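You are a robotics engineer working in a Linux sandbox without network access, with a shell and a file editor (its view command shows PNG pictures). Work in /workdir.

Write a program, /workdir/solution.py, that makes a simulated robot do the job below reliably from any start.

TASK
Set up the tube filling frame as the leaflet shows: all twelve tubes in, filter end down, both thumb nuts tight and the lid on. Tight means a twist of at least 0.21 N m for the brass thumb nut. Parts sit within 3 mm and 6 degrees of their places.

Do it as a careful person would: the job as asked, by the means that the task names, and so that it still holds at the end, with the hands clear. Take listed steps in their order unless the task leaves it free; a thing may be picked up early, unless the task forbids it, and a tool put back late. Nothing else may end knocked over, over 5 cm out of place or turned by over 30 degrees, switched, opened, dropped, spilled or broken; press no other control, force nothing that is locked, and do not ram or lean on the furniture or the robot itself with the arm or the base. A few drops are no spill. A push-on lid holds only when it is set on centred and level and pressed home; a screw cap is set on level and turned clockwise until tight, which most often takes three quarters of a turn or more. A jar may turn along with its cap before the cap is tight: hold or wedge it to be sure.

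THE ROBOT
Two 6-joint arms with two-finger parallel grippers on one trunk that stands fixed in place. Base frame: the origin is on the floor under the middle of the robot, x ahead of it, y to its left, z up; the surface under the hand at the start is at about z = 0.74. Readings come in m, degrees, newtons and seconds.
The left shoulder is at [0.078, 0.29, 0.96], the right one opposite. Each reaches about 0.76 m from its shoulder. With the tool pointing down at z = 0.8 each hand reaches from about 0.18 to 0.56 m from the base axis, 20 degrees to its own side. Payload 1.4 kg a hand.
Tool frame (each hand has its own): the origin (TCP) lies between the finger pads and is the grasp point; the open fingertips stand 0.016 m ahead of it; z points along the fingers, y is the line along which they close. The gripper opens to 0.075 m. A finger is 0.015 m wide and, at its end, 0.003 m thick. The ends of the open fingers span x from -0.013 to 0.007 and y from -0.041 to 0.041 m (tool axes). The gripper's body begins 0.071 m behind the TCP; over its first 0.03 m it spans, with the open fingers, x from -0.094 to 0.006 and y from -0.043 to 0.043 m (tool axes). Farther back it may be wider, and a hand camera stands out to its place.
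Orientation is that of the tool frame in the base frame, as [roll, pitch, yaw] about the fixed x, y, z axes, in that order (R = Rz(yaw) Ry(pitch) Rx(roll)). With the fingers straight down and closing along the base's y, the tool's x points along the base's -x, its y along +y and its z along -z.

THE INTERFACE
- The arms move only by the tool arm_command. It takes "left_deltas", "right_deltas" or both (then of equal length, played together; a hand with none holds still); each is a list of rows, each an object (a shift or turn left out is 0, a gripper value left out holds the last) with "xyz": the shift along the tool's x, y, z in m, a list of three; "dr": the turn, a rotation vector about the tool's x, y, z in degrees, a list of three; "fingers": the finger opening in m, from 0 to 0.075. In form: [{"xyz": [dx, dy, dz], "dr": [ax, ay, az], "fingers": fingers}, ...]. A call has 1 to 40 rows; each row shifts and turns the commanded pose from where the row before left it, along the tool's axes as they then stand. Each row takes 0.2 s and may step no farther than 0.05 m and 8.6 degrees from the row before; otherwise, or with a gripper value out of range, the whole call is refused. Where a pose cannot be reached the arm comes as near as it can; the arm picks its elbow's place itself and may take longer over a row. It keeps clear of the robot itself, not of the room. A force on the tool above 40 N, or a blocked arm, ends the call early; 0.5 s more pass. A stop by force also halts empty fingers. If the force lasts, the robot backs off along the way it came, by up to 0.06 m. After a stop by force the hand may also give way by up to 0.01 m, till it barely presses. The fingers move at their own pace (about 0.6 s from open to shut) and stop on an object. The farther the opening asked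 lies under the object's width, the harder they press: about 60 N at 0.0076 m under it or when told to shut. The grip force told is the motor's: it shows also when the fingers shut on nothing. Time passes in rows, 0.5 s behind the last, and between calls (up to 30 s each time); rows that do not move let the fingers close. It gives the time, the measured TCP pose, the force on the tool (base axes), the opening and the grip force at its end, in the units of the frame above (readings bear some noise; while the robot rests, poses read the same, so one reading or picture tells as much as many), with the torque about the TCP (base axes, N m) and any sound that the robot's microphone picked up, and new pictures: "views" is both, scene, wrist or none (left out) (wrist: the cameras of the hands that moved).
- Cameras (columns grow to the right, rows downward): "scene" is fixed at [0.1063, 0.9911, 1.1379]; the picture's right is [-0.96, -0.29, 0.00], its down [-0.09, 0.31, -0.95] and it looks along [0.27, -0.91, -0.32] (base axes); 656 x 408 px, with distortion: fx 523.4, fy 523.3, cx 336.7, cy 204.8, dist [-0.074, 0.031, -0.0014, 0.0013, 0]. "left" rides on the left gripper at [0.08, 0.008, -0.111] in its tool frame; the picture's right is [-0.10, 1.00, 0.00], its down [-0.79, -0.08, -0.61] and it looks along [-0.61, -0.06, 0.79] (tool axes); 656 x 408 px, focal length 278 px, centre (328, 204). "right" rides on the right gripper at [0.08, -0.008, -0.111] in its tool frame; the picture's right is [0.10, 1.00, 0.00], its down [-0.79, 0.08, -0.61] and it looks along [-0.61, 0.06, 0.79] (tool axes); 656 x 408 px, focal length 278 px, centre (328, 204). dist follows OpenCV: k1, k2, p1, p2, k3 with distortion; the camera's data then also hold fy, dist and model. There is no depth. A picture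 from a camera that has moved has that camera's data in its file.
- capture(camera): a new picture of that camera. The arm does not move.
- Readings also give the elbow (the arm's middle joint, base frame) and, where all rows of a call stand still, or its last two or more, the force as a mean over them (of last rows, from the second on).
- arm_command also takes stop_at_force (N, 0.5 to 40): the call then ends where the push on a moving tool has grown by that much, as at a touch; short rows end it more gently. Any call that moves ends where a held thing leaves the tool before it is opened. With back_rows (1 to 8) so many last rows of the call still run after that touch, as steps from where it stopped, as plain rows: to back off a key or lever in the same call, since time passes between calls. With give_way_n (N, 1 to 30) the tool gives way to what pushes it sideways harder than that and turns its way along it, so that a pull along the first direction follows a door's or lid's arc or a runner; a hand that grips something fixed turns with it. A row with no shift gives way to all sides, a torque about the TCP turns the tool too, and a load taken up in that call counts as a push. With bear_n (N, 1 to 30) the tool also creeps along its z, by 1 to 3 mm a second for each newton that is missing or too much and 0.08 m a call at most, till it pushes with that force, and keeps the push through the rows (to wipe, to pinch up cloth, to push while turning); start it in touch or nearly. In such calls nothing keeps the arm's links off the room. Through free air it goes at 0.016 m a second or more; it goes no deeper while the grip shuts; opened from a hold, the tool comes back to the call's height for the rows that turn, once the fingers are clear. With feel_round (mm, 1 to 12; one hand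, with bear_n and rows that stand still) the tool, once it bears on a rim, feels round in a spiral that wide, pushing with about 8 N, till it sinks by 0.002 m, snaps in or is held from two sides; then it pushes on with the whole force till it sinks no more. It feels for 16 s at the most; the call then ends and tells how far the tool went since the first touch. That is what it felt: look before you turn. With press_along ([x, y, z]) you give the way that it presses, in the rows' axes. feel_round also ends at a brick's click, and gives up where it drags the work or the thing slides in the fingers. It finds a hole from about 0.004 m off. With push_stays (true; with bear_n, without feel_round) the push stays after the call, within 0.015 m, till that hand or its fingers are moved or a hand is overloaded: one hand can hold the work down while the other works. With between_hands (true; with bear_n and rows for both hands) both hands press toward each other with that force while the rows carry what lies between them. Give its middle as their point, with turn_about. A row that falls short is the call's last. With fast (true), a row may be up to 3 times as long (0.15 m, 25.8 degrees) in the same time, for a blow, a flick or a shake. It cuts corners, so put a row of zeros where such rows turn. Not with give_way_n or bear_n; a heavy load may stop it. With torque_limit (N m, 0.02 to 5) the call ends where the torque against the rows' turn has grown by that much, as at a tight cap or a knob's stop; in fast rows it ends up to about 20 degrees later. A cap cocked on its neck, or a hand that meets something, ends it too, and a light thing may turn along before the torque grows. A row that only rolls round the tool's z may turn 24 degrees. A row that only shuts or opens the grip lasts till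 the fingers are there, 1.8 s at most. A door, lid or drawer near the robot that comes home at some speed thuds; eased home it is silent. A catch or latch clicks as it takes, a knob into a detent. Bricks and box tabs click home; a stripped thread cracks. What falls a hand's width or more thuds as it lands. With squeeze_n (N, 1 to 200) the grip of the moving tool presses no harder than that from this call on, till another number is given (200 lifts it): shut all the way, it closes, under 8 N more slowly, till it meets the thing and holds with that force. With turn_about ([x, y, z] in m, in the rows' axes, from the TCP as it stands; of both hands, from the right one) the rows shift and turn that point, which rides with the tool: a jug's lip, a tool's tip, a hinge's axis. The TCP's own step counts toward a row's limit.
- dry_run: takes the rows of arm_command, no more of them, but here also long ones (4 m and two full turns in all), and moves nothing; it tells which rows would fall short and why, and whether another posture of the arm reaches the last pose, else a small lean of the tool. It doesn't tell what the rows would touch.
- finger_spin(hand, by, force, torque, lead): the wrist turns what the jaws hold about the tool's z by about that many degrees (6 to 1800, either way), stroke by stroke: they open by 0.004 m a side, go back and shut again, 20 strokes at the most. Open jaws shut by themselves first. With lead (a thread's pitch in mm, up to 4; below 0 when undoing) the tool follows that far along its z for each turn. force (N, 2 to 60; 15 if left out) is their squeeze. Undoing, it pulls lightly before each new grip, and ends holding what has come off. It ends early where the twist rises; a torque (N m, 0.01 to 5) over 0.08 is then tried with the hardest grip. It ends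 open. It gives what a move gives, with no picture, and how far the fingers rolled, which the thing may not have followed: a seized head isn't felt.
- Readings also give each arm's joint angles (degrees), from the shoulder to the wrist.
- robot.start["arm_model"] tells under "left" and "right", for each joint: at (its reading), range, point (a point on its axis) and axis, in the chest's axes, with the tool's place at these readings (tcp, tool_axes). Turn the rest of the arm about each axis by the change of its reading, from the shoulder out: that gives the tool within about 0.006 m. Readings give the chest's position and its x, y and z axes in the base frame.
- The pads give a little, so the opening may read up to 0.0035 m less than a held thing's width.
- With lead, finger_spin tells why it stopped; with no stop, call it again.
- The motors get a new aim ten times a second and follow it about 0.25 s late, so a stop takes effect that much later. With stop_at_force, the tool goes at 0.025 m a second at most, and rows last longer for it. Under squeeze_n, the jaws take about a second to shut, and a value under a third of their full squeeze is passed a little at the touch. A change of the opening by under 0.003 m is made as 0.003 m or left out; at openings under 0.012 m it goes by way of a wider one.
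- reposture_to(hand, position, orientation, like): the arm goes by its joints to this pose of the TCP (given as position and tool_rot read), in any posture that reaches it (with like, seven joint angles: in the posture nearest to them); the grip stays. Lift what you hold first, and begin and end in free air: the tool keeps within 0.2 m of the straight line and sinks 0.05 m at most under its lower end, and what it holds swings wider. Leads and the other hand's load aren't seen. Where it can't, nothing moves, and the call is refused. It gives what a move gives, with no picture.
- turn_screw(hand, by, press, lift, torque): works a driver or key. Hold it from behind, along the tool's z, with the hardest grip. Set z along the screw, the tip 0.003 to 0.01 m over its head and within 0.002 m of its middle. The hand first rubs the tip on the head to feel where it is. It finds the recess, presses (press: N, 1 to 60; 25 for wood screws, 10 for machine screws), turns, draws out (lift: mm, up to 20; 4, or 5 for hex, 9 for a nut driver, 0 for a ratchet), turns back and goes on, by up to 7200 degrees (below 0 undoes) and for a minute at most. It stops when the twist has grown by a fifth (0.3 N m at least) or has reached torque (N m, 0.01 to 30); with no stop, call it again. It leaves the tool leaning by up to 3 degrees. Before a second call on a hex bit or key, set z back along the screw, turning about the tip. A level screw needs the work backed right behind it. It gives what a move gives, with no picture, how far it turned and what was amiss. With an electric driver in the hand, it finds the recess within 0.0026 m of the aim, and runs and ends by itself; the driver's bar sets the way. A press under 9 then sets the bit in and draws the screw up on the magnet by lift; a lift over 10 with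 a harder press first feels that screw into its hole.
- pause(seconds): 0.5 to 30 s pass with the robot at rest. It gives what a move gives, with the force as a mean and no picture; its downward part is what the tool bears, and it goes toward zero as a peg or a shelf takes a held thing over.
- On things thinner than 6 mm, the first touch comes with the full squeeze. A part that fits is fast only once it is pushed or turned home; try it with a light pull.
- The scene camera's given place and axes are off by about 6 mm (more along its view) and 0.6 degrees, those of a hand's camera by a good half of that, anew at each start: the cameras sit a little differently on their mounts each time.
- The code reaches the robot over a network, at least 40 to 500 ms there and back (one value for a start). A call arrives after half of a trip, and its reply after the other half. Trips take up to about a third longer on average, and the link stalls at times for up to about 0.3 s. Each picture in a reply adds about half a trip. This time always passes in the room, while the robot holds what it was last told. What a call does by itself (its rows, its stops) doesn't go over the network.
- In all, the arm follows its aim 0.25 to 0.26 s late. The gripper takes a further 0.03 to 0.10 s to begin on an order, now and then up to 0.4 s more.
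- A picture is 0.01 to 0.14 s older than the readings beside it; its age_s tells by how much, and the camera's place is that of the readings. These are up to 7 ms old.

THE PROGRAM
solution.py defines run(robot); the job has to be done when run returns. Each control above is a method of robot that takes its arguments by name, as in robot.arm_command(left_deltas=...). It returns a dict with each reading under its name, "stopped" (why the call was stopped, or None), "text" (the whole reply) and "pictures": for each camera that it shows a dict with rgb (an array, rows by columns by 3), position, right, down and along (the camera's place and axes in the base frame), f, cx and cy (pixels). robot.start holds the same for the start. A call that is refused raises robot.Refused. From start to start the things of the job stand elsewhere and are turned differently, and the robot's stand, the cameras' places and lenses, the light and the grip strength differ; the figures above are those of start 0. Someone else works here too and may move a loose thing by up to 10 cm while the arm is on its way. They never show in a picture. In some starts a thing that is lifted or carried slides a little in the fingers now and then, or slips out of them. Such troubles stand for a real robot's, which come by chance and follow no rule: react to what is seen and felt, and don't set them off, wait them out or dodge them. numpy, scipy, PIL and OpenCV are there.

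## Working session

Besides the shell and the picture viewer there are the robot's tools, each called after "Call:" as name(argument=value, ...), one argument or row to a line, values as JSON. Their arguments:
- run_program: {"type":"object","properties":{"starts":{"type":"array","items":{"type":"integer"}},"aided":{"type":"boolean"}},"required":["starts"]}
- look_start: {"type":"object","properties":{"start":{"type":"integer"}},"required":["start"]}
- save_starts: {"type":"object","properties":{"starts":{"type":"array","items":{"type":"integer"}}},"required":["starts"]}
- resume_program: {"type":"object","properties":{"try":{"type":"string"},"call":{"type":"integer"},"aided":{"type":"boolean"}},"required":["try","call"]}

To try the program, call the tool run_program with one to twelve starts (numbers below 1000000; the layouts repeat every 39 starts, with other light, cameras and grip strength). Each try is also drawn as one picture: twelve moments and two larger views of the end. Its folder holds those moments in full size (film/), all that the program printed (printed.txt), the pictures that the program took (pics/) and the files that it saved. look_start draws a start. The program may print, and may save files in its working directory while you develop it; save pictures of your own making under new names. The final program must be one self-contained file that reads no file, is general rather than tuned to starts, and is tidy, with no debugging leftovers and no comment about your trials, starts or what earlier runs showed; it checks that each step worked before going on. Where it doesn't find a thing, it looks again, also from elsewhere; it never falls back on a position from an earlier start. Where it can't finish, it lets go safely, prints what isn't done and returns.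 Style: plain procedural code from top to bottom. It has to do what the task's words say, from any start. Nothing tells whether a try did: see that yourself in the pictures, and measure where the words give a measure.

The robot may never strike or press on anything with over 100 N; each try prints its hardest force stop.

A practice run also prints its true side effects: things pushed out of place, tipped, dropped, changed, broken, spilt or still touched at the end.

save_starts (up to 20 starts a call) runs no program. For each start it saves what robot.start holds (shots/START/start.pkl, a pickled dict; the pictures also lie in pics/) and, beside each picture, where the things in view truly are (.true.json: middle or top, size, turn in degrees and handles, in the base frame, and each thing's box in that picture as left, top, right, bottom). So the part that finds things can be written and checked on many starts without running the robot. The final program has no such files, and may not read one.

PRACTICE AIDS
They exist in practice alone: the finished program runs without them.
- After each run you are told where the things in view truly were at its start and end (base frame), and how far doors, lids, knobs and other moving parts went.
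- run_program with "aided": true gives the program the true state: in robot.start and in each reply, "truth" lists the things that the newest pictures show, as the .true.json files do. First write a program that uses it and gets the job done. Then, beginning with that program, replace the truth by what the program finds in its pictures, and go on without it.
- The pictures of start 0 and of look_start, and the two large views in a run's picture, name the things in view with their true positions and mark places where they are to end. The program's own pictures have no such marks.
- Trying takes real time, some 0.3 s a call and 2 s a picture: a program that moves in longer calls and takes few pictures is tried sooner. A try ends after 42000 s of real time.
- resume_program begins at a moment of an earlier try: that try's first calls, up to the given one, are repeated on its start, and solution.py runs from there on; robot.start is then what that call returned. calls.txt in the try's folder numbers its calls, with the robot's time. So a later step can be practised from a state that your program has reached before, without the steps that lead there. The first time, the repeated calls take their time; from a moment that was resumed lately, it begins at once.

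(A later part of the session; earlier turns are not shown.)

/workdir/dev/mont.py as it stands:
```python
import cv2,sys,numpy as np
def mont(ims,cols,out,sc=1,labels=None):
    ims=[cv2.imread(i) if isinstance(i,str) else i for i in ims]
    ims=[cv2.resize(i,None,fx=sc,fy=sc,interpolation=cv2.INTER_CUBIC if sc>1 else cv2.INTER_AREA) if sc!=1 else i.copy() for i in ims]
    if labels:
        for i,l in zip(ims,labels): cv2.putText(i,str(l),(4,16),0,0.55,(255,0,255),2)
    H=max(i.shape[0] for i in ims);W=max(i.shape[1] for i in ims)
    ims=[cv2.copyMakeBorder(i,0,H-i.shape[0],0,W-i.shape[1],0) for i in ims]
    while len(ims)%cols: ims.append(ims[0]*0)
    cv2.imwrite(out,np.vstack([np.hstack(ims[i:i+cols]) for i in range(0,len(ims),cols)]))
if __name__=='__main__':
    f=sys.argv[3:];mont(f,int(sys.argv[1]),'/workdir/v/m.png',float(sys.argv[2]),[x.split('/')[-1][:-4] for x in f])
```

Call:
run_program(
  starts=[1327,1330,1333,1336,1339,1342,1345,1348,1351,1355,1358,1362],
)

```text
start 1327: the program ran to its end; ended at 1684 s after 730 calls; force stops 0; side effects: none; picture: runs/068_start1327/film.png
truly, at the start (base frame, m): filling frame base middle [0.406, 0.12, 0.816], turned -12.0 degrees; red rubber pad middle [0.622, 0.271, 0.744], turned -90.0 degrees; white tube block middle [0.449, 0.402, 0.755], turned -99.0 degrees; cork-tipped tube middle [0.318, 0.404, 0.796], turned -81.0 degrees; cork-tipped tube middle [0.323, 0.372, 0.796], turned -81.0 degrees; cork-tipped tube middle [0.328, 0.341, 0.796], turned -81.0 degrees; cork-tipped tube middle [0.332, 0.309, 0.796], turned -81.0 degrees; cork-tipped tube middle [0.337, 0.277, 0.796], turned -81.0 degrees; cork-tipped tube middle [0.342, 0.246, 0.796], turned -81.0 degrees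; cork-tipped tube middle [0.282, 0.398, 0.796], turned -81.0 degrees; cork-tipped tube middle [0.287, 0.367, 0.796], turned -81.0 degrees; cork-tipped tube middle [0.292, 0.335, 0.796], turned -81.0 degrees; cork-tipped tube middle [0.297, 0.304, 0.796], turned -81.0 degrees; cork-tipped tube middle [0.302, 0.272, 0.796], turned -81.0 degrees; cork-tipped tube middle [0.306, 0.24, 0.796], turned -81.0 degrees; black sleeve middle [0.427, -0.294, 0.775], turned 18.0 degrees
truly, at the end (base frame, m): filling frame base middle [0.383, 0.069, 0.816], turned 9.0 degrees; red rubber pad middle [0.383, 0.068, 0.76], turned -171.0 degrees; white tube block middle [0.383, 0.068, 0.779], turned -171.0 degrees; cork-tipped tube middle [0.34, 0.075, 0.814], turned -171.0 degrees; cork-tipped tube middle [0.367, 0.08, 0.814], turned -172.0 degrees; cork-tipped tube middle [0.395, 0.085, 0.814], turned -155.0 degrees; cork-tipped tube middle [0.344, 0.048, 0.814], turned -94.0 degrees; cork-tipped tube middle [0.316, 0.043, 0.814], turned -96.0 degrees; cork-tipped tube middle [0.311, 0.071, 0.814], turned -67.0 degrees; cork-tipped tube middle [0.399, 0.057, 0.814], turned -97.0 degrees; cork-tipped tube middle [0.45, 0.094, 0.814], turned -171.0 degrees; cork-tipped tube middle [0.455, 0.066, 0.814], turned -126.0 degrees; cork-tipped tube middle [0.427, 0.062, 0.814], turned -96.0 degrees; cork-tipped tube middle [0.422, 0.089, 0.814], turned -65.0 degrees; cork-tipped tube middle [0.371, 0.052, 0.814], turned -111.0 degrees; black sleeve middle [0.273, 0.05, 0.829], turned 76.0 degrees

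start 1330: the program ran to its end; ended at 1872 s after 884 calls; force stops 0; side effects: none; picture: runs/068_start1330/film.png
truly, at the start (base frame, m): filling frame base middle [0.636, 0.134, 0.816], turned 167.0 degrees; red rubber pad middle [0.728, 0.429, 0.744], turned -73.0 degrees; white tube block middle [0.612, 0.437, 0.755], turned -90.0 degrees; cork-tipped tube middle [0.526, 0.425, 0.796], turned -92.0 degrees; cork-tipped tube middle [0.525, 0.393, 0.796], turned -92.0 degrees; cork-tipped tube middle [0.523, 0.361, 0.796], turned -92.0 degrees; cork-tipped tube middle [0.522, 0.329, 0.796], turned -92.0 degrees; cork-tipped tube middle [0.521, 0.297, 0.796], turned -92.0 degrees; cork-tipped tube middle [0.52, 0.265, 0.796], turned -92.0 degrees; cork-tipped tube middle [0.49, 0.427, 0.796], turned -92.0 degrees; cork-tipped tube middle [0.489, 0.395, 0.796], turned -92.0 degrees; cork-tipped tube middle [0.487, 0.363, 0.796], turned -92.0 degrees; cork-tipped tube middle [0.486, 0.331, 0.796], turned -92.0 degrees; cork-tipped tube middle [0.485, 0.299, 0.796], turned -92.0 degrees; cork-tipped tube middle [0.484, 0.267, 0.796], turned -92.0 degrees; black sleeve middle [0.563, -0.025, 0.775], turned 75.0 degrees
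truly, at the end (base frame, m): filling frame base middle [0.421, 0.068, 0.816], turned -100.0 degrees; red rubber pad middle [0.421, 0.069, 0.76], turned -100.0 degrees; white tube block middle [0.421, 0.068, 0.779], turned -100.0 degrees; cork-tipped tube middle [0.419, 0.14, 0.814], turned -115.0 degrees; cork-tipped tube middle [0.415, 0.112, 0.814], turned -105.0 degrees; cork-tipped tube middle [0.409, 0.085, 0.814], turned -115.0 degrees; cork-tipped tube middle [0.447, 0.135, 0.814], turned -86.0 degrees; cork-tipped tube middle [0.442, 0.107, 0.814], turned -116.0 degrees; cork-tipped tube middle [0.404, 0.057, 0.814], turned -115.0 degrees; cork-tipped tube middle [0.4, 0.029, 0.814], turned -115.0 degrees; cork-tipped tube middle [0.437, 0.08, 0.814], turned -116.0 degrees; cork-tipped tube middle [0.395, 0.002, 0.814], turned -111.0 degrees; cork-tipped tube middle [0.422, -0.003, 0.814], turned -130.0 degrees; black sleeve middle [0.401, -0.042, 0.829], turned 89.0 degrees; black sleeve middle [0.44, 0.179, 0.829], turned 78.0 degrees; funnel tray middle [0.421, 0.069, 0.877], turned -100.0 degrees

start 1333: the program ran to its end; ended at 1868 s after 850 calls; force stops 0; side effects: none; picture: runs/068_start1333/film.png
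truly, at the start (base frame, m): filling frame base middle [0.555, -0.039, 0.816], turned -2.0 degrees; red rubber pad middle [0.698, 0.208, 0.744], turned 84.0 degrees; white tube block middle [0.546, 0.282, 0.755], turned -89.0 degrees; cork-tipped tube middle [0.418, 0.297, 0.796], turned -96.0 degrees; cork-tipped tube middle [0.415, 0.265, 0.796], turned -96.0 degrees; cork-tipped tube middle [0.411, 0.233, 0.796], turned -96.0 degrees; cork-tipped tube middle [0.408, 0.202, 0.796], turned -96.0 degrees; cork-tipped tube middle [0.405, 0.17, 0.796], turned -96.0 degrees; cork-tipped tube middle [0.401, 0.138, 0.796], turned -96.0 degrees; cork-tipped tube middle [0.382, 0.301, 0.796], turned -96.0 degrees; cork-tipped tube middle [0.379, 0.269, 0.796], turned -96.0 degrees; cork-tipped tube middle [0.376, 0.237, 0.796], turned -96.0 degrees; cork-tipped tube middle [0.372, 0.205, 0.796], turned -96.0 degrees; cork-tipped tube middle [0.369, 0.174, 0.796], turned -96.0 degrees; cork-tipped tube middle [0.365, 0.142, 0.796], turned -96.0 degrees; black sleeve middle [0.414, 0.065, 0.775], turned 148.0 degrees
truly, at the end (base frame, m): filling frame base middle [0.446, -0.049, 0.816], turned -3.0 degrees; red rubber pad middle [0.446, -0.049, 0.76], turned 176.0 degrees; white tube block middle [0.446, -0.049, 0.779], turned -3.0 degrees; cork-tipped tube middle [0.403, -0.061, 0.814], turned -93.0 degrees; cork-tipped tube middle [0.431, -0.062, 0.814], turned -108.0 degrees; cork-tipped tube middle [0.432, -0.034, 0.814], turned -108.0 degrees; cork-tipped tube middle [0.405, -0.032, 0.814], turned 176.0 degrees; cork-tipped tube middle [0.375, -0.058, 0.814], turned -108.0 degrees; cork-tipped tube middle [0.377, -0.031, 0.814], turned -169.0 degrees; cork-tipped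 tube middle [0.487, -0.065, 0.814], turned -139.0 degrees; cork-tipped tube middle [0.515, -0.067, 0.814], turned -124.0 degrees; cork-tipped tube middle [0.516, -0.039, 0.814], turned -124.0 degrees; cork-tipped tube middle [0.489, -0.038, 0.814], turned -128.0 degrees; cork-tipped tube middle [0.459, -0.064, 0.814], turned -171.0 degrees; cork-tipped tube middle [0.461, -0.036, 0.814], turned -79.0 degrees; black sleeve middle [0.558, -0.056, 0.829], turned 142.0 degrees

start 1336: the program ran to its end; ended at 2286 s after 1019 calls; force stops 0; side effects: none; picture: runs/068_start1336/film.png
truly, at the start (base frame, m): filling frame base middle [0.515, -0.004, 0.816], turned -87.0 degrees; red rubber pad middle [0.656, 0.322, 0.744], turned 101.0 degrees; white tube block middle [0.479, 0.307, 0.755], turned -91.0 degrees; cork-tipped tube middle [0.351, 0.28, 0.796], turned -91.0 degrees; cork-tipped tube middle [0.35, 0.248, 0.796], turned -91.0 degrees; cork-tipped tube middle [0.35, 0.216, 0.796], turned -91.0 degrees; cork-tipped tube middle [0.349, 0.184, 0.796], turned -91.0 degrees; cork-tipped tube middle [0.348, 0.152, 0.796], turned -91.0 degrees; cork-tipped tube middle [0.348, 0.12, 0.796], turned -91.0 degrees; cork-tipped tube middle [0.315, 0.281, 0.796], turned -91.0 degrees; cork-tipped tube middle [0.314, 0.249, 0.796], turned -91.0 degrees; cork-tipped tube middle [0.314, 0.217, 0.796], turned -91.0 degrees; cork-tipped tube middle [0.313, 0.185, 0.796], turned -91.0 degrees; cork-tipped tube middle [0.312, 0.153, 0.796], turned -91.0 degrees; cork-tipped tube middle [0.312, 0.121, 0.796], turned -91.0 degrees; black sleeve middle [0.436, -0.061, 0.775], turned -76.0 degrees
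truly, at the end (base frame, m): filling frame base middle [0.4, -0.025, 0.816], turned -128.0 degrees; red rubber pad middle [0.4, -0.025, 0.76], turned 52.0 degrees; white tube block middle [0.4, -0.025, 0.779], turned -128.0 degrees; cork-tipped tube middle [0.437, 0.0, 0.814], turned -80.0 degrees; cork-tipped tube middle [0.347, -0.072, 0.814], turned -107.0 degrees; cork-tipped tube middle [0.363, -0.05, 0.814], turned -137.0 degrees; cork-tipped tube middle [0.398, -0.005, 0.814], turned -129.0 degrees; cork-tipped tube middle [0.414, 0.017, 0.814], turned -127.0 degrees; cork-tipped tube middle [0.432, 0.039, 0.814], turned -103.0 degrees; cork-tipped tube middle [0.369, -0.089, 0.814], turned -143.0 degrees; cork-tipped tube middle [0.386, -0.067, 0.814], turned -143.0 degrees; cork-tipped tube middle [0.403, -0.044, 0.814], turned -131.0 degrees; cork-tipped tube middle [0.42, -0.022, 0.814], turned -127.0 degrees; cork-tipped tube middle [0.454, 0.022, 0.814], turned -93.0 degrees; cork-tipped tube middle [0.38, -0.028, 0.814], turned -128.0 degrees; black sleeve middle [0.469, 0.063, 0.829], turned -64.0 degrees
Trying again: stopped in row 9 (left hand): the held thing left the tool; the commanded pose is now the measured one
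Trying again: stopped in row 12 (left hand): the held thing left the tool; the commanded pose is now the measured one
Trying again: the tube is nowhere to be seen
Trying again: the nut is nowhere to be seen

start 1339: the program ran to its end; ended at 1771 s after 711 calls; force stops 0; side effects: none; picture: runs/068_start1339/film.png
truly, at the start (base frame, m): filling frame base middle [0.471, 0.208, 0.816], turned 11.0 degrees; red rubber pad middle [0.638, 0.475, 0.744], turned -92.0 degrees; white tube block middle [0.496, 0.497, 0.755], turned -98.0 degrees; cork-tipped tube middle [0.369, 0.531, 0.796], turned -75.0 degrees; cork-tipped tube middle [0.377, 0.5, 0.796], turned -75.0 degrees; cork-tipped tube middle [0.385, 0.469, 0.796], turned -75.0 degrees; cork-tipped tube middle [0.393, 0.438, 0.796], turned -75.0 degrees; cork-tipped tube middle [0.401, 0.407, 0.796], turned -75.0 degrees; cork-tipped tube middle [0.41, 0.376, 0.796], turned -75.0 degrees; cork-tipped tube middle [0.334, 0.522, 0.796], turned -75.0 degrees; cork-tipped tube middle [0.342, 0.491, 0.796], turned -75.0 degrees; cork-tipped tube middle [0.35, 0.46, 0.796], turned -75.0 degrees; cork-tipped tube middle [0.358, 0.429, 0.796], turned -75.0 degrees; cork-tipped tube middle [0.367, 0.398, 0.796], turned -75.0 degrees; cork-tipped tube middle [0.375, 0.367, 0.796], turned -75.0 degrees; black sleeve middle [0.674, 0.072, 0.775], turned 93.0 degrees
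truly, at the end (base frame, m): filling frame base middle [0.424, 0.237, 0.816], turned 0.0 degrees; red rubber pad middle [0.424, 0.237, 0.76], turned 180.0 degrees; white tube block middle [0.424, 0.237, 0.779], turned 180.0 degrees; cork-tipped tube middle [0.354, 0.251, 0.814], turned -105.0 degrees; cork-tipped tube middle [0.354, 0.223, 0.814], turned -120.0 degrees; cork-tipped tube middle [0.382, 0.251, 0.814], turned -90.0 degrees; cork-tipped tube middle [0.382, 0.223, 0.814], turned -105.0 degrees; cork-tipped tube middle [0.41, 0.251, 0.814], turned -93.0 degrees; cork-tipped tube middle [0.41, 0.223, 0.814], turned -111.0 degrees; cork-tipped tube middle [0.438, 0.251, 0.814], turned -76.0 degrees; cork-tipped tube middle [0.438, 0.223, 0.814], turned -105.0 degrees; cork-tipped tube middle [0.466, 0.251, 0.814], turned -90.0 degrees; cork-tipped tube middle [0.466, 0.222, 0.814], turned -106.0 degrees; cork-tipped tube middle [0.494, 0.25, 0.814], turned -105.0 degrees; cork-tipped tube middle [0.494, 0.222, 0.814], turned -79.0 degrees; black sleeve middle [0.536, 0.237, 0.829], turned 96.0 degrees

start 1342: the program ran to its end; ended at 544 s after 158 calls; force stops 0; side effects: none; picture: runs/068_start1342/film.png
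truly, at the start (base frame, m): filling frame base middle [0.515, 0.161, 0.816], turned -12.0 degrees; red rubber pad middle [0.64, 0.477, 0.744], turned -40.0 degrees; white tube block middle [0.468, 0.404, 0.755], turned -93.0 degrees; cork-tipped tube middle [0.368, 0.462, 0.796], turned -101.0 degrees; cork-tipped tube middle [0.362, 0.43, 0.796], turned -101.0 degrees; cork-tipped tube middle [0.356, 0.399, 0.796], turned -101.0 degrees; cork-tipped tube middle [0.35, 0.367, 0.796], turned -101.0 degrees; cork-tipped tube middle [0.344, 0.336, 0.796], turned -101.0 degrees; cork-tipped tube middle [0.338, 0.304, 0.796], turned -101.0 degrees; cork-tipped tube middle [0.332, 0.468, 0.796], turned -101.0 degrees; cork-tipped tube middle [0.326, 0.437, 0.796], turned -101.0 degrees; cork-tipped tube middle [0.321, 0.405, 0.796], turned -101.0 degrees; cork-tipped tube middle [0.315, 0.374, 0.796], turned -101.0 degrees; cork-tipped tube middle [0.309, 0.342, 0.796], turned -101.0 degrees; cork-tipped tube middle [0.303, 0.311, 0.796], turned -101.0 degrees; black sleeve middle [0.3, 0.096, 0.775], turned 101.0 degrees
truly, at the end (base frame, m): filling frame base middle [0.429, 0.171, 0.816], turned -6.0 degrees; red rubber pad middle [0.57, 0.511, 0.76], turned -30.0 degrees; white tube block middle [0.466, 0.404, 0.755], turned -92.0 degrees; cork-tipped tube middle [0.368, 0.462, 0.796], turned -101.0 degrees; cork-tipped tube middle [0.362, 0.43, 0.796], turned -101.0 degrees; cork-tipped tube middle [0.356, 0.399, 0.796], turned -101.0 degrees; cork-tipped tube middle [0.35, 0.367, 0.796], turned -101.0 degrees; cork-tipped tube middle [0.344, 0.336, 0.796], turned -101.0 degrees; cork-tipped tube middle [0.338, 0.304, 0.796], turned -101.0 degrees; cork-tipped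 tube middle [0.332, 0.468, 0.796], turned -101.0 degrees; cork-tipped tube middle [0.326, 0.437, 0.796], turned -101.0 degrees; cork-tipped tube middle [0.321, 0.405, 0.796], turned -101.0 degrees; cork-tipped tube middle [0.315, 0.374, 0.796], turned -101.0 degrees; cork-tipped tube middle [0.309, 0.342, 0.796], turned -101.0 degrees; cork-tipped tube middle [0.303, 0.311, 0.796], turned -101.0 degrees; black sleeve middle [0.3, 0.096, 0.775], turned 101.0 degrees
Trying again: stopped in row 9 (left hand): the held thing left the tool; the commanded pose is now the measured one
Trying again: the pad is nowhere to be seen
Trying again: the pad is nowhere to be seen
Trying again: the pad is nowhere to be seen
Trying again: the pad is nowhere to be seen
Trying again: the pad is nowhere to be seen
Trying again: the pad is nowhere to be seen
Trying again: the pad is nowhere to be seen
Giving up: the pad is nowhere to be seen - not done: pad, block, tube 1, tube 2, tube 3, tube 4, tube 5, tube 6, tube 7, tube 8, tube 9, tube 10, tube 11, tube 12, sleeve 1, sleeve 2, tray, nut 1, nut 2, tight nut 1, tight nut 2, lid

start 1345: the program ran to its end; ended at 1759 s after 846 calls; force stops 0; side effects: none; picture: runs/068_start1345/film.png
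truly, at the start (base frame, m): filling frame base middle [0.495, 0.028, 0.816], turned 47.0 degrees; red rubber pad middle [0.634, 0.331, 0.744], turned -104.0 degrees; white tube block middle [0.503, 0.334, 0.755], turned -98.0 degrees; cork-tipped tube middle [0.417, 0.357, 0.796], turned -91.0 degrees; cork-tipped tube middle [0.416, 0.325, 0.796], turned -91.0 degrees; cork-tipped tube middle [0.416, 0.293, 0.796], turned -91.0 degrees; cork-tipped tube middle [0.415, 0.261, 0.796], turned -91.0 degrees; cork-tipped tube middle [0.415, 0.229, 0.796], turned -91.0 degrees; cork-tipped tube middle [0.415, 0.197, 0.796], turned -91.0 degrees; cork-tipped tube middle [0.381, 0.358, 0.796], turned -91.0 degrees; cork-tipped tube middle [0.38, 0.326, 0.796], turned -91.0 degrees; cork-tipped tube middle [0.38, 0.294, 0.796], turned -91.0 degrees; cork-tipped tube middle [0.379, 0.262, 0.796], turned -91.0 degrees; cork-tipped tube middle [0.379, 0.23, 0.796], turned -91.0 degrees; cork-tipped tube middle [0.379, 0.198, 0.796], turned -91.0 degrees; black sleeve middle [0.614, -0.172, 0.775], turned 111.0 degrees
truly, at the end (base frame, m): filling frame base middle [0.421, 0.012, 0.816], turned 35.0 degrees; red rubber pad middle [0.422, 0.012, 0.76], turned -145.0 degrees; white tube block middle [0.421, 0.012, 0.779], turned 35.0 degrees; cork-tipped tube middle [0.378, -0.001, 0.814], turned -159.0 degrees; cork-tipped tube middle [0.425, 0.031, 0.814], turned -144.0 degrees; cork-tipped tube middle [0.447, 0.048, 0.814], turned -130.0 degrees; cork-tipped tube middle [0.372, -0.04, 0.814], turned -160.0 degrees; cork-tipped tube middle [0.402, 0.015, 0.814], turned -130.0 degrees; cork-tipped tube middle [0.356, -0.017, 0.814], turned -130.0 degrees; cork-tipped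 tube middle [0.418, -0.008, 0.814], turned -69.0 degrees; cork-tipped tube middle [0.463, 0.025, 0.814], turned -129.0 degrees; cork-tipped tube middle [0.486, 0.041, 0.814], turned -130.0 degrees; cork-tipped tube middle [0.441, 0.008, 0.814], turned -71.0 degrees; cork-tipped tube middle [0.47, 0.063, 0.814], turned -149.0 degrees; cork-tipped tube middle [0.395, -0.024, 0.814], turned -70.0 degrees; black sleeve middle [0.329, -0.053, 0.829], turned 126.0 degrees
Trying again: stopped in row 5 (right hand): the held thing left the tool; the commanded pose is now the measured one
Trying again: stopped in row 5 (right hand): the held thing left the tool; the commanded pose is now the measured one
Trying again: stopped in row 5 (right hand): the held thing left the tool; the commanded pose is now the measured one

start 1348: the program ran to its end; ended at 1862 s after 855 calls; force stops 0; side effects: none; picture: runs/068_start1348/film.png
truly, at the start (base frame, m): filling frame base middle [0.525, 0.098, 0.816], turned 175.0 degrees; red rubber pad middle [0.749, 0.286, 0.744], turned -76.0 degrees; white tube block middle [0.616, 0.332, 0.755], turned -80.0 degrees; cork-tipped tube middle [0.5, 0.356, 0.796], turned -105.0 degrees; cork-tipped tube middle [0.492, 0.325, 0.796], turned -105.0 degrees; cork-tipped tube middle [0.484, 0.294, 0.796], turned -105.0 degrees; cork-tipped tube middle [0.475, 0.263, 0.796], turned -105.0 degrees; cork-tipped tube middle [0.467, 0.232, 0.796], turned -105.0 degrees; cork-tipped tube middle [0.459, 0.201, 0.796], turned -105.0 degrees; cork-tipped tube middle [0.465, 0.365, 0.796], turned -105.0 degrees; cork-tipped tube middle [0.457, 0.334, 0.796], turned -105.0 degrees; cork-tipped tube middle [0.449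, 0.303, 0.796], turned -105.0 degrees; cork-tipped tube middle [0.441, 0.272, 0.796], turned -105.0 degrees; cork-tipped tube middle [0.433, 0.241, 0.796], turned -105.0 degrees; cork-tipped tube middle [0.424, 0.21, 0.796], turned -105.0 degrees; black sleeve middle [0.466, -0.06, 0.775], turned -36.0 degrees
truly, at the end (base frame, m): filling frame base middle [0.433, 0.003, 0.816], turned -105.0 degrees; red rubber pad middle [0.433, 0.003, 0.76], turned -105.0 degrees; white tube block middle [0.432, 0.004, 0.779], turned -104.0 degrees; cork-tipped tube middle [0.436, 0.075, 0.814], turned -119.0 degrees; cork-tipped tube middle [0.429, 0.048, 0.814], turned -95.0 degrees; cork-tipped tube middle [0.422, 0.021, 0.814], turned -128.0 degrees; cork-tipped tube middle [0.464, 0.068, 0.814], turned -90.0 degrees; cork-tipped tube middle [0.415, -0.006, 0.814], turned -104.0 degrees; cork-tipped tube middle [0.456, 0.041, 0.814], turned -104.0 degrees; cork-tipped tube middle [0.408, -0.033, 0.814], turned 166.0 degrees; cork-tipped tube middle [0.45, 0.013, 0.814], turned -134.0 degrees; cork-tipped tube middle [0.401, -0.06, 0.814], turned -119.0 degrees; cork-tipped tube middle [0.429, -0.068, 0.814], turned -134.0 degrees; black sleeve middle [0.461, 0.111, 0.829], turned -13.0 degrees; black sleeve middle [0.404, -0.105, 0.829], turned -11.0 degrees; funnel tray middle [0.433, 0.004, 0.877], turned 76.0 degrees

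start 1351: the program ran to its end; ended at 2030 s after 1020 calls; force stops 0; side effects: none; picture: runs/068_start1351/film.png
truly, at the start (base frame, m): filling frame base middle [0.579, 0.19, 0.816], turned 9.0 degrees; red rubber pad middle [0.704, 0.451, 0.744], turned 91.0 degrees; white tube block middle [0.604, 0.399, 0.755], turned -87.0 degrees; cork-tipped tube middle [0.483, 0.466, 0.796], turned -74.0 degrees; cork-tipped tube middle [0.492, 0.435, 0.796], turned -74.0 degrees; cork-tipped tube middle [0.501, 0.404, 0.796], turned -74.0 degrees; cork-tipped tube middle [0.509, 0.373, 0.796], turned -74.0 degrees; cork-tipped tube middle [0.518, 0.342, 0.796], turned -74.0 degrees; cork-tipped tube middle [0.527, 0.312, 0.796], turned -74.0 degrees; cork-tipped tube middle [0.449, 0.456, 0.796], turned -74.0 degrees; cork-tipped tube middle [0.457, 0.425, 0.796], turned -74.0 degrees; cork-tipped tube middle [0.466, 0.394, 0.796], turned -74.0 degrees; cork-tipped tube middle [0.475, 0.363, 0.796], turned -74.0 degrees; cork-tipped tube middle [0.483, 0.333, 0.796], turned -74.0 degrees; cork-tipped tube middle [0.492, 0.302, 0.796], turned -74.0 degrees; black sleeve middle [0.626, 0.097, 0.775], turned -79.0 degrees
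truly, at the end (base frame, m): filling frame base middle [0.453, 0.056, 0.816], turned 71.0 degrees; red rubber pad middle [0.453, 0.056, 0.76], turned 71.0 degrees; white tube block middle [0.452, 0.056, 0.779], turned 71.0 degrees; cork-tipped tube middle [0.444, 0.074, 0.814], turned -124.0 degrees; cork-tipped tube middle [0.425, 0.022, 0.814], turned -114.0 degrees; cork-tipped tube middle [0.489, 0.118, 0.814], turned -104.0 degrees; cork-tipped tube middle [0.435, 0.048, 0.814], turned -109.0 degrees; cork-tipped tube middle [0.453, 0.101, 0.814], turned -109.0 degrees; cork-tipped tube middle [0.462, 0.127, 0.814], turned -94.0 degrees; cork-tipped tube middle [0.47, 0.065, 0.814], turned -125.0 degrees; cork-tipped tube middle [0.452, 0.012, 0.814], turned -139.0 degrees; cork-tipped tube middle [0.443, -0.014, 0.814], turned -124.0 degrees; cork-tipped tube middle [0.461, 0.039, 0.814], turned -124.0 degrees; cork-tipped tube middle [0.416, -0.005, 0.814], turned -124.0 degrees; cork-tipped tube middle [0.48, 0.092, 0.814], turned -109.0 degrees; black sleeve middle [0.49, 0.162, 0.829], turned -95.0 degrees

start 1355: the program ran to its end; ended at 1658 s after 748 calls; force stops 0; side effects: none; picture: runs/068_start1355/film.png
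truly, at the start (base frame, m): filling frame base middle [0.407, -0.212, 0.816], turned 87.0 degrees; red rubber pad middle [0.632, 0.096, 0.744], turned 90.0 degrees; white tube block middle [0.481, 0.572, 0.755], turned 25.0 degrees; cork-tipped tube middle [0.399, 0.354, 0.796], turned -87.0 degrees; cork-tipped tube middle [0.401, 0.322, 0.796], turned -87.0 degrees; cork-tipped tube middle [0.403, 0.29, 0.796], turned -87.0 degrees; cork-tipped tube middle [0.405, 0.258, 0.796], turned -87.0 degrees; cork-tipped tube middle [0.406, 0.227, 0.796], turned -87.0 degrees; cork-tipped tube middle [0.408, 0.195, 0.796], turned -87.0 degrees; cork-tipped tube middle [0.363, 0.352, 0.796], turned -87.0 degrees; cork-tipped tube middle [0.365, 0.32, 0.796], turned -87.0 degrees; cork-tipped tube middle [0.367, 0.288, 0.796], turned -87.0 degrees; cork-tipped tube middle [0.369, 0.256, 0.796], turned -87.0 degrees; cork-tipped tube middle [0.371, 0.224, 0.796], turned -87.0 degrees; cork-tipped tube middle [0.372, 0.193, 0.796], turned -87.0 degrees; black sleeve middle [0.538, 0.164, 0.775], turned 177.0 degrees
truly, at the end (base frame, m): filling frame base middle [0.372, -0.038, 0.816], turned 90.0 degrees; red rubber pad middle [0.373, -0.038, 0.76], turned 90.0 degrees; white tube block middle [0.373, -0.038, 0.779], turned -90.0 degrees; cork-tipped tube middle [0.386, 0.005, 0.814], turned -165.0 degrees; cork-tipped tube middle [0.387, -0.024, 0.814], turned -164.0 degrees; cork-tipped tube middle [0.358, -0.024, 0.814], turned -171.0 degrees; cork-tipped tube middle [0.386, 0.032, 0.814], turned -171.0 degrees; cork-tipped tube middle [0.358, 0.004, 0.814], turned -120.0 degrees; cork-tipped tube middle [0.358, 0.032, 0.814], turned -77.0 degrees; cork-tipped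 tube middle [0.387, -0.079, 0.814], turned -178.0 degrees; cork-tipped tube middle [0.387, -0.108, 0.814], turned -135.0 degrees; cork-tipped tube middle [0.359, -0.108, 0.814], turned -105.0 degrees; cork-tipped tube middle [0.359, -0.079, 0.814], turned -164.0 degrees; cork-tipped tube middle [0.387, -0.051, 0.814], turned -164.0 degrees; cork-tipped tube middle [0.359, -0.052, 0.814], turned -164.0 degrees; black sleeve middle [0.373, -0.15, 0.829], turned 132.0 degrees

start 1358: the program ran to its end; ended at 1825 s after 773 calls; force stops 0; side effects: none; picture: runs/068_start1358/film.png
truly, at the start (base frame, m): filling frame base middle [0.575, 0.02, 0.816], turned -90.0 degrees; red rubber pad middle [0.717, 0.248, 0.744], turned -88.0 degrees; white tube block middle [0.568, 0.338, 0.755], turned -100.0 degrees; cork-tipped tube middle [0.409, 0.337, 0.796], turned -86.0 degrees; cork-tipped tube middle [0.412, 0.306, 0.796], turned -86.0 degrees; cork-tipped tube middle [0.414, 0.274, 0.796], turned -86.0 degrees; cork-tipped tube middle [0.416, 0.242, 0.796], turned -86.0 degrees; cork-tipped tube middle [0.418, 0.21, 0.796], turned -86.0 degrees; cork-tipped tube middle [0.421, 0.178, 0.796], turned -86.0 degrees; cork-tipped tube middle [0.374, 0.335, 0.796], turned -86.0 degrees; cork-tipped tube middle [0.376, 0.303, 0.796], turned -86.0 degrees; cork-tipped tube middle [0.378, 0.271, 0.796], turned -86.0 degrees; cork-tipped tube middle [0.38, 0.239, 0.796], turned -86.0 degrees; cork-tipped tube middle [0.382, 0.207, 0.796], turned -86.0 degrees; cork-tipped tube middle [0.385, 0.175, 0.796], turned -86.0 degrees; black sleeve middle [0.59, -0.281, 0.775], turned 80.0 degrees
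truly, at the end (base frame, m): filling frame base middle [0.385, -0.047, 0.816], turned -88.0 degrees; red rubber pad middle [0.385, -0.047, 0.76], turned 92.0 degrees; white tube block middle [0.385, -0.047, 0.779], turned 92.0 degrees; cork-tipped tube middle [0.371, -0.034, 0.814], turned -178.0 degrees; cork-tipped tube middle [0.397, -0.005, 0.814], turned -163.0 degrees; cork-tipped tube middle [0.37, -0.006, 0.814], turned -104.0 degrees; cork-tipped tube middle [0.369, 0.023, 0.814], turned -73.0 degrees; cork-tipped tube middle [0.402, -0.117, 0.814], turned -132.0 degrees; cork-tipped tube middle [0.373, -0.117, 0.814], turned -148.0 degrees; cork-tipped tube middle [0.372, -0.089, 0.814], turned 175.0 degrees; cork-tipped tube middle [0.371, -0.062, 0.814], turned -163.0 degrees; black sleeve middle [0.381, 0.064, 0.829], turned 132.0 degrees; black sleeve middle [0.388, -0.16, 0.829], turned -32.0 degrees; funnel tray middle [0.385, -0.047, 0.877], turned 92.0 degrees; yellow lid middle [0.385, -0.048, 0.897], turned -88.0 degrees; brass thumb nut middle [0.389, -0.159, 0.889], turned -28.0 degrees

start 1362: the program ran to its end; ended at 2121 s after 889 calls; force stops 0; side effects: none; picture: runs/068_start1362/film.png
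truly, at the start (base frame, m): filling frame base middle [0.551, -0.001, 0.816], turned -72.0 degrees; red rubber pad middle [0.775, 0.224, 0.744], turned -112.0 degrees; white tube block middle [0.641, 0.343, 0.755], turned -84.0 degrees; cork-tipped tube middle [0.525, 0.344, 0.796], turned -98.0 degrees; cork-tipped tube middle [0.52, 0.313, 0.796], turned -98.0 degrees; cork-tipped tube middle [0.516, 0.281, 0.796], turned -98.0 degrees; cork-tipped tube middle [0.511, 0.249, 0.796], turned -98.0 degrees; cork-tipped tube middle [0.507, 0.218, 0.796], turned -98.0 degrees; cork-tipped tube middle [0.503, 0.186, 0.796], turned -98.0 degrees; cork-tipped tube middle [0.489, 0.349, 0.796], turned -98.0 degrees; cork-tipped tube middle [0.485, 0.318, 0.796], turned -98.0 degrees; cork-tipped tube middle [0.48, 0.286, 0.796], turned -98.0 degrees; cork-tipped tube middle [0.476, 0.254, 0.796], turned -98.0 degrees; cork-tipped tube middle [0.471, 0.223, 0.796], turned -98.0 degrees; cork-tipped tube middle [0.467, 0.191, 0.796], turned -98.0 degrees; black sleeve middle [0.442, -0.036, 0.775], turned 52.0 degrees
truly, at the end (base frame, m): filling frame base middle [0.455, -0.022, 0.816], turned -89.0 degrees; red rubber pad middle [0.455, -0.022, 0.76], turned -89.0 degrees; white tube block middle [0.455, -0.022, 0.779], turned -89.0 degrees; cork-tipped tube middle [0.44, 0.048, 0.814], turned -104.0 degrees; cork-tipped tube middle [0.441, 0.02, 0.814], turned -178.0 degrees; cork-tipped tube middle [0.441, -0.008, 0.814], turned -90.0 degrees; cork-tipped tube middle [0.442, -0.036, 0.814], turned -89.0 degrees; cork-tipped tube middle [0.469, 0.021, 0.814], turned -119.0 degrees; cork-tipped tube middle [0.468, 0.049, 0.814], turned -134.0 degrees; cork-tipped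 tube middle [0.469, -0.007, 0.814], turned -179.0 degrees; cork-tipped tube middle [0.442, -0.064, 0.814], turned -119.0 degrees; cork-tipped tube middle [0.442, -0.092, 0.814], turned -134.0 degrees; cork-tipped tube middle [0.47, -0.091, 0.814], turned -134.0 degrees; cork-tipped tube middle [0.47, -0.064, 0.814], turned -134.0 degrees; cork-tipped tube middle [0.47, -0.035, 0.814], turned -134.0 degrees; black sleeve middle [0.453, 0.09, 0.829], turned 56.0 degrees
```

```bash
cd /workdir/dev; export PYTHONPATH=.:$PYTHONPATH; cat ends.py; python3 ends.py 068
```

```text
"""ends.py PREFIX: the end of each try, enlarged about the frame"""
import sys,glob,cv2,numpy as np,os
from mont import mont
ims=[]
for d in sorted(glob.glob(f'/workdir/runs/{sys.argv[1]}*')):
    im=cv2.imread(sorted(glob.glob(d+'/film/*.png'))[-1]);h=cv2.cvtColor(im,cv2.COLOR_BGR2HSV).astype(int)
    blue=(abs(h[...,0]-112)<10)&(h[...,1]>90)&(h[...,2]>40);yel=(abs(h[...,0]-24)<6)&(h[...,1]>170)&(h[...,2]>130)
    red=((h[...,0]<6)|(h[...,0]>172))&(h[...,1]>130)
    k=lambda a,w,hh:cv2.blur(a.astype(np.float32),(w,hh))
    s=np.sqrt(k(blue,30,14)*k(red,30,14))*(np.roll(k(yel,80,40),50,0)+.002);y,x=np.unravel_index(s.argmax(),s.shape)
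    x=np.clip(x,110,im.shape[1]-110);y=np.clip(y,105,im.shape[0]-35)
    c=cv2.resize(im[y-105:y+35,x-110:x+110],None,fx=1.7,fy=1.7,interpolation=cv2.INTER_CUBIC);cv2.putText(c,d.split('start')[-1],(3,16),0,.6,(0,0,255),2);ims.append(c)
mont(ims,4,'/workdir/v/m.png');print(im.shape)
(400, 640, 3)
```

View /workdir/v/m.png

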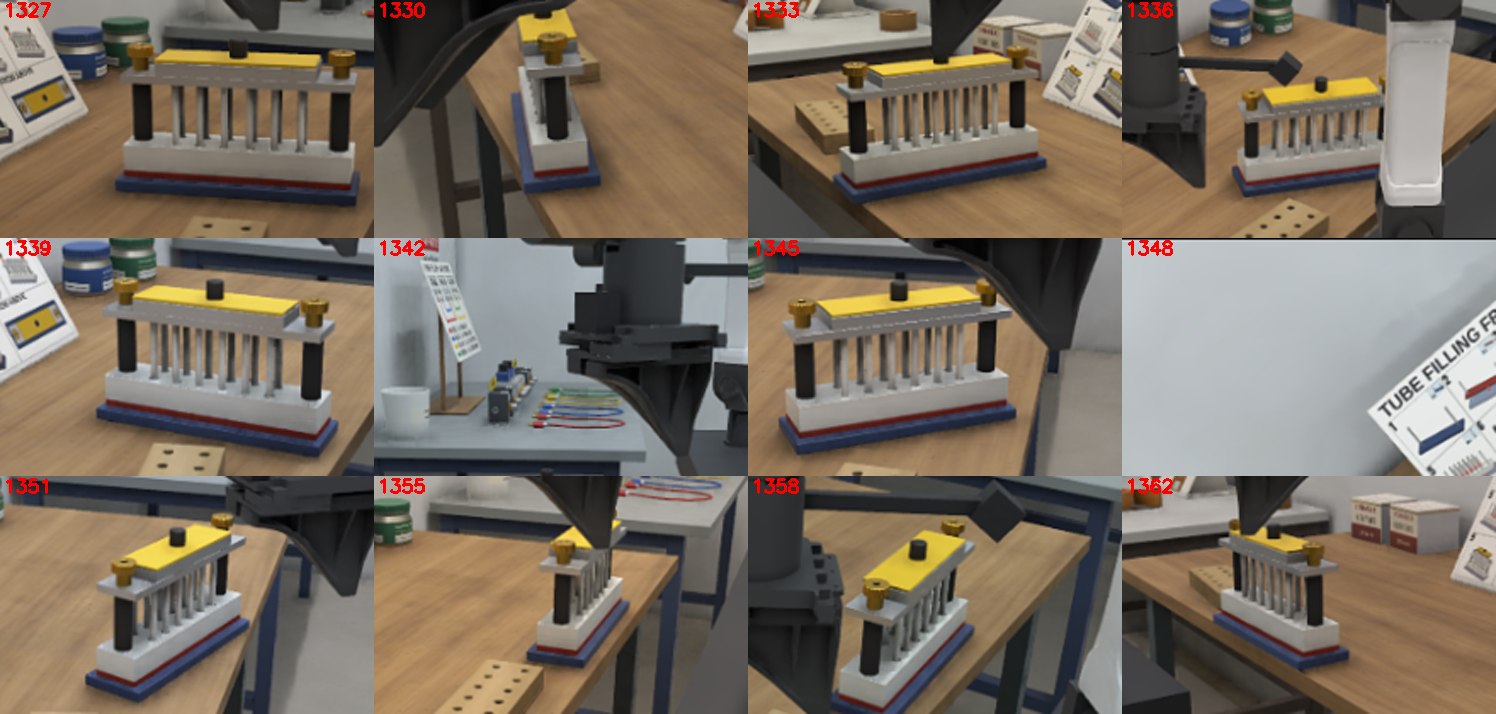

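View /workdir/runs/068_start1348/film.png

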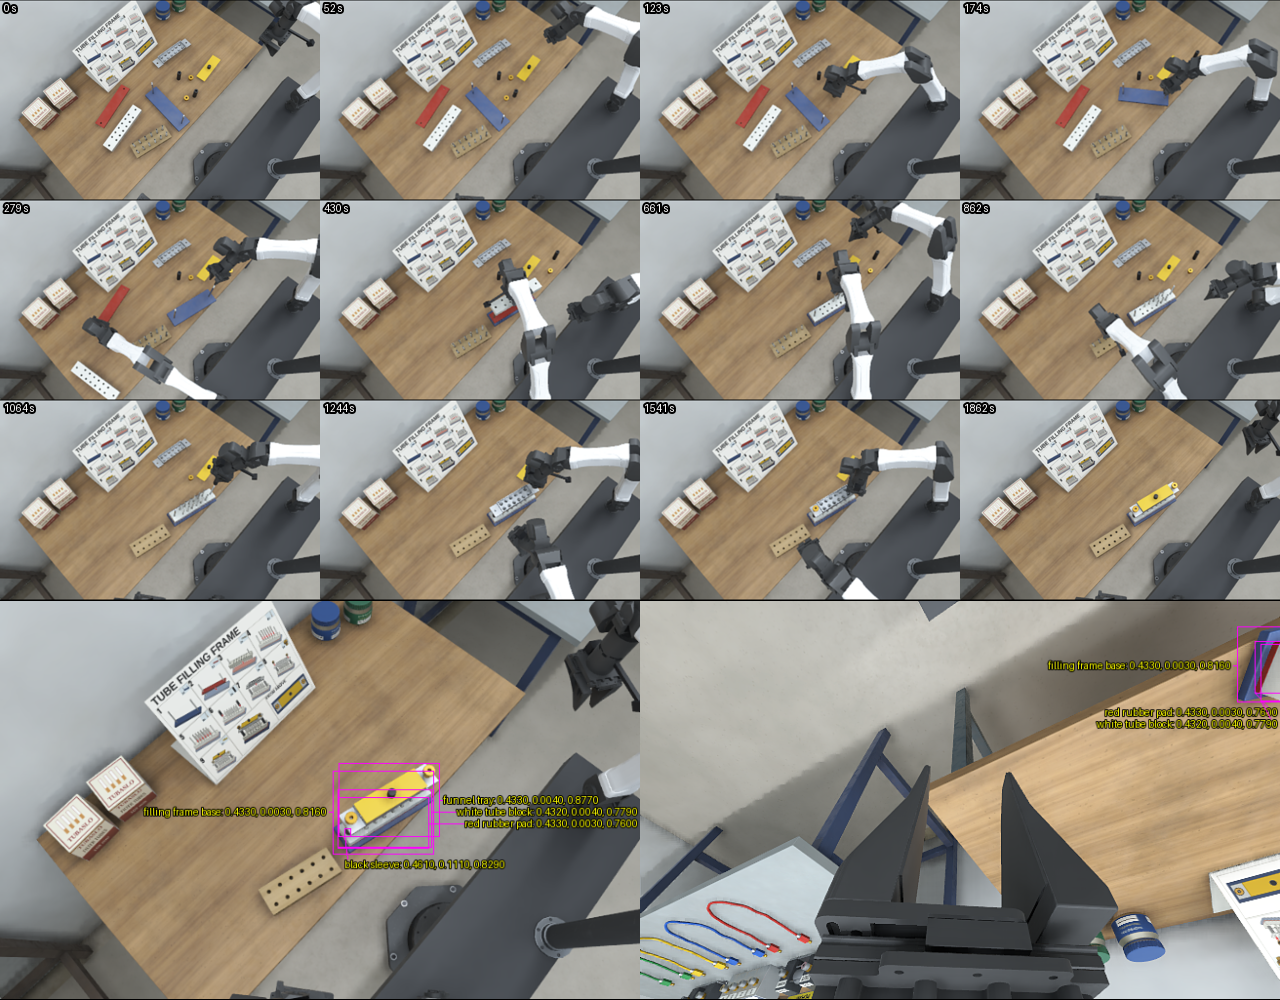

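View /workdir/runs/068_start1336/film.png

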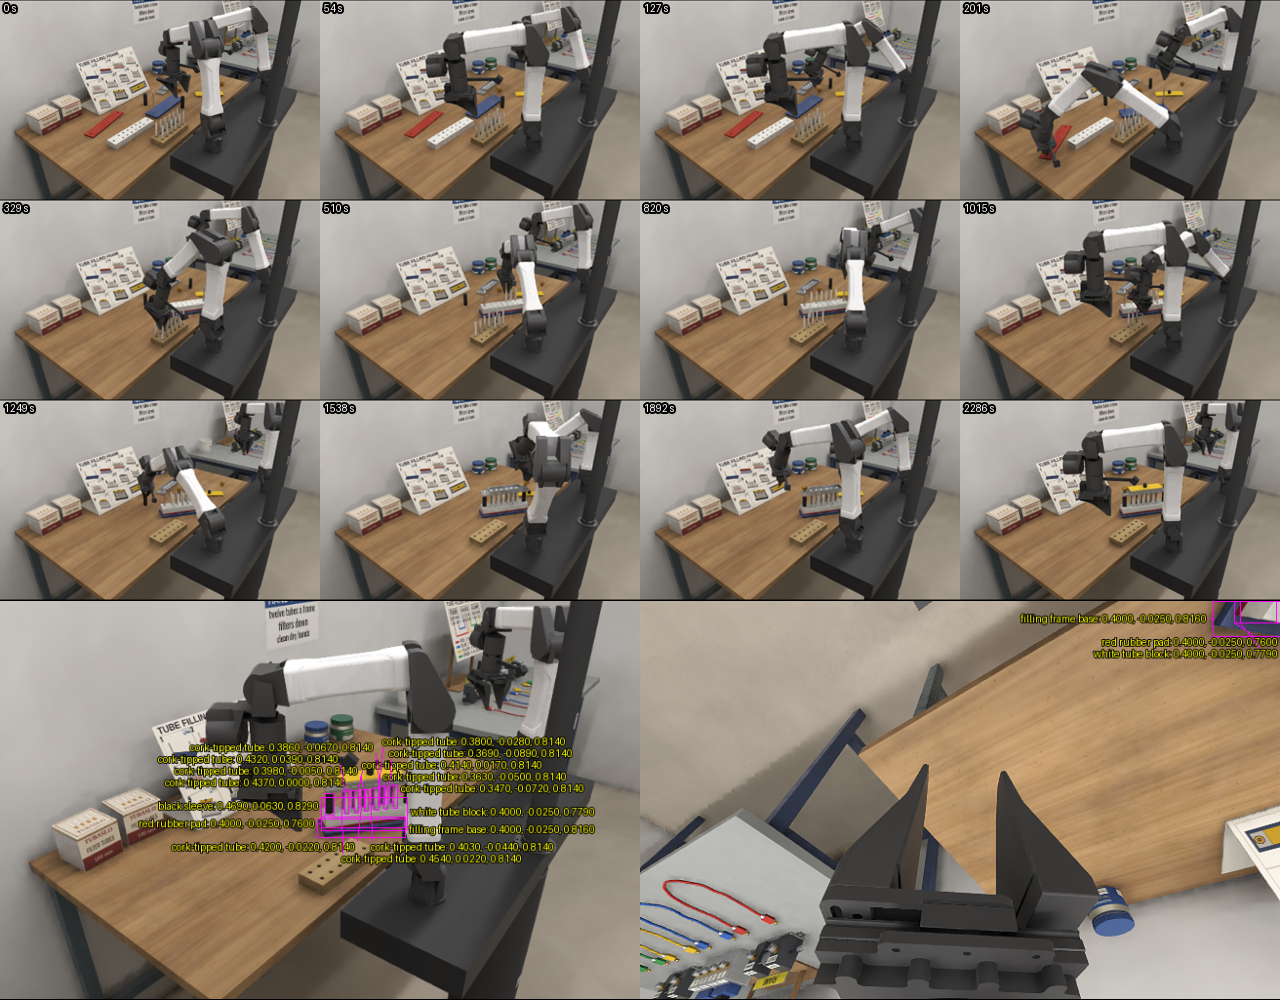

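```bash
cd /workdir/runs/068_start1336; ls; ls pics | wc -l; ls pics | head -6; grep -n "left the tool" calls.txt | cut -c1-260; sed -n 1,6p calls.txt | cut -c1-260; grep -n "torque" calls.txt | tail -3 | cut -c1-300
```

```text
calls.txt
film
film.png
pics
printed.txt
solution.py
708
000_left.json
000_left.png
000_right.json
000_right.png
000_scene.json
000_scene.png
1 6.1 s arm_command
2 12.5 s arm_command
3 16.0 s arm_command
4 17.8 s arm_command
5 20.4 s arm_command
6 24.1 s arm_command
```

```bash
cd /workdir/runs/068_start1336; ls pics/*.png | sed -n '200,354p' | xargs -n1 basename | tr '\n' ' ' | cut -c1-900; cat pics/$(ls pics | grep json | tail -1); tail -2 calls.txt
```

```text
530_left.png 532_right.png 543_right.png 544_right.png 549_right.png 550_left.png 553_right.png 558_right.png 559_right.png 560_left.png 563_right.png 565_left.png 572_left.png 574_left.png 580_left.png 581_right.png 583_left.png 584_left.png 585_right.png 586_left.png 590_left.png 591_right.png 594_left.png 595_left.png 596_right.png 599_left.png 601_left.png 608_left.png 609_left.png 612_left.png 613_right.png 614_left.png 615_right.png 618_left.png 621_right.png 631_right.png 632_right.png 635_right.png 636_left.png 642_right.png 645_right.png 647_right.png 653_right.png 654_left.png 657_right.png 660_left.png 667_left.png 668_left.png 673_left.png 674_right.png 680_left.png 682_left.png 683_left.png 684_right.png 687_left.png 688_right.png 695_right.png 697_right.png 703_right.png 704_left.png 705_right.png 706_left.png 710_right.png 711_left.png 716_right.png 722_right.png 728_right
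{"position": [0.4114, -0.0292, 1.0156], "right": [-0.8591, 0.5068, -0.0707], "down": [0.3053, 0.6184, 0.7241], "along": [0.4108, 0.6005, -0.6861], "f": 277.6, "cx": 328.0, "cy": 204.0, "age_s": 0.032}1018 2279.3 s arm_command
1019 2285.7 s arm_command
```

```bash
cd /workdir/dev; export PYTHONPATH=.:$PYTHONPATH; ls ../runs/068_start1336/pics/*.png | tail -22 | xargs -n1 basename | tr '\n' ' '; python3 - <<'E'
import cv2,glob,os
from mont import mont
fs=sorted(glob.glob('/workdir/runs/068_start1336/pics/*.png'),key=lambda f:int(os.path.basename(f).split('_')[0]))
names=['654_left.png','674_right.png','684_right.png','688_right.png']
sel=[f for f in fs if os.path.basename(f) in names]+[fs[-5],fs[-3]]
ims=[]
for f in sel:
    im=cv2.imread(f);cv2.putText(im,os.path.basename(f),(4,400),0,.6,(0,255,255),2);ims.append(im)
mont(ims,2,'/workdir/v/m.png')
E
```

```text
897_right.png 898_right.png 899_left.png 902_right.png 903_right.png 908_right.png 915_right.png 922_right.png 926_right.png 931_right.png 937_right.png 943_right.png 948_right.png 953_right.png 958_right.png 964_right.png 969_right.png 974_right.png 981_right.png 984_left.png 988_left.png 995_left.png 
```

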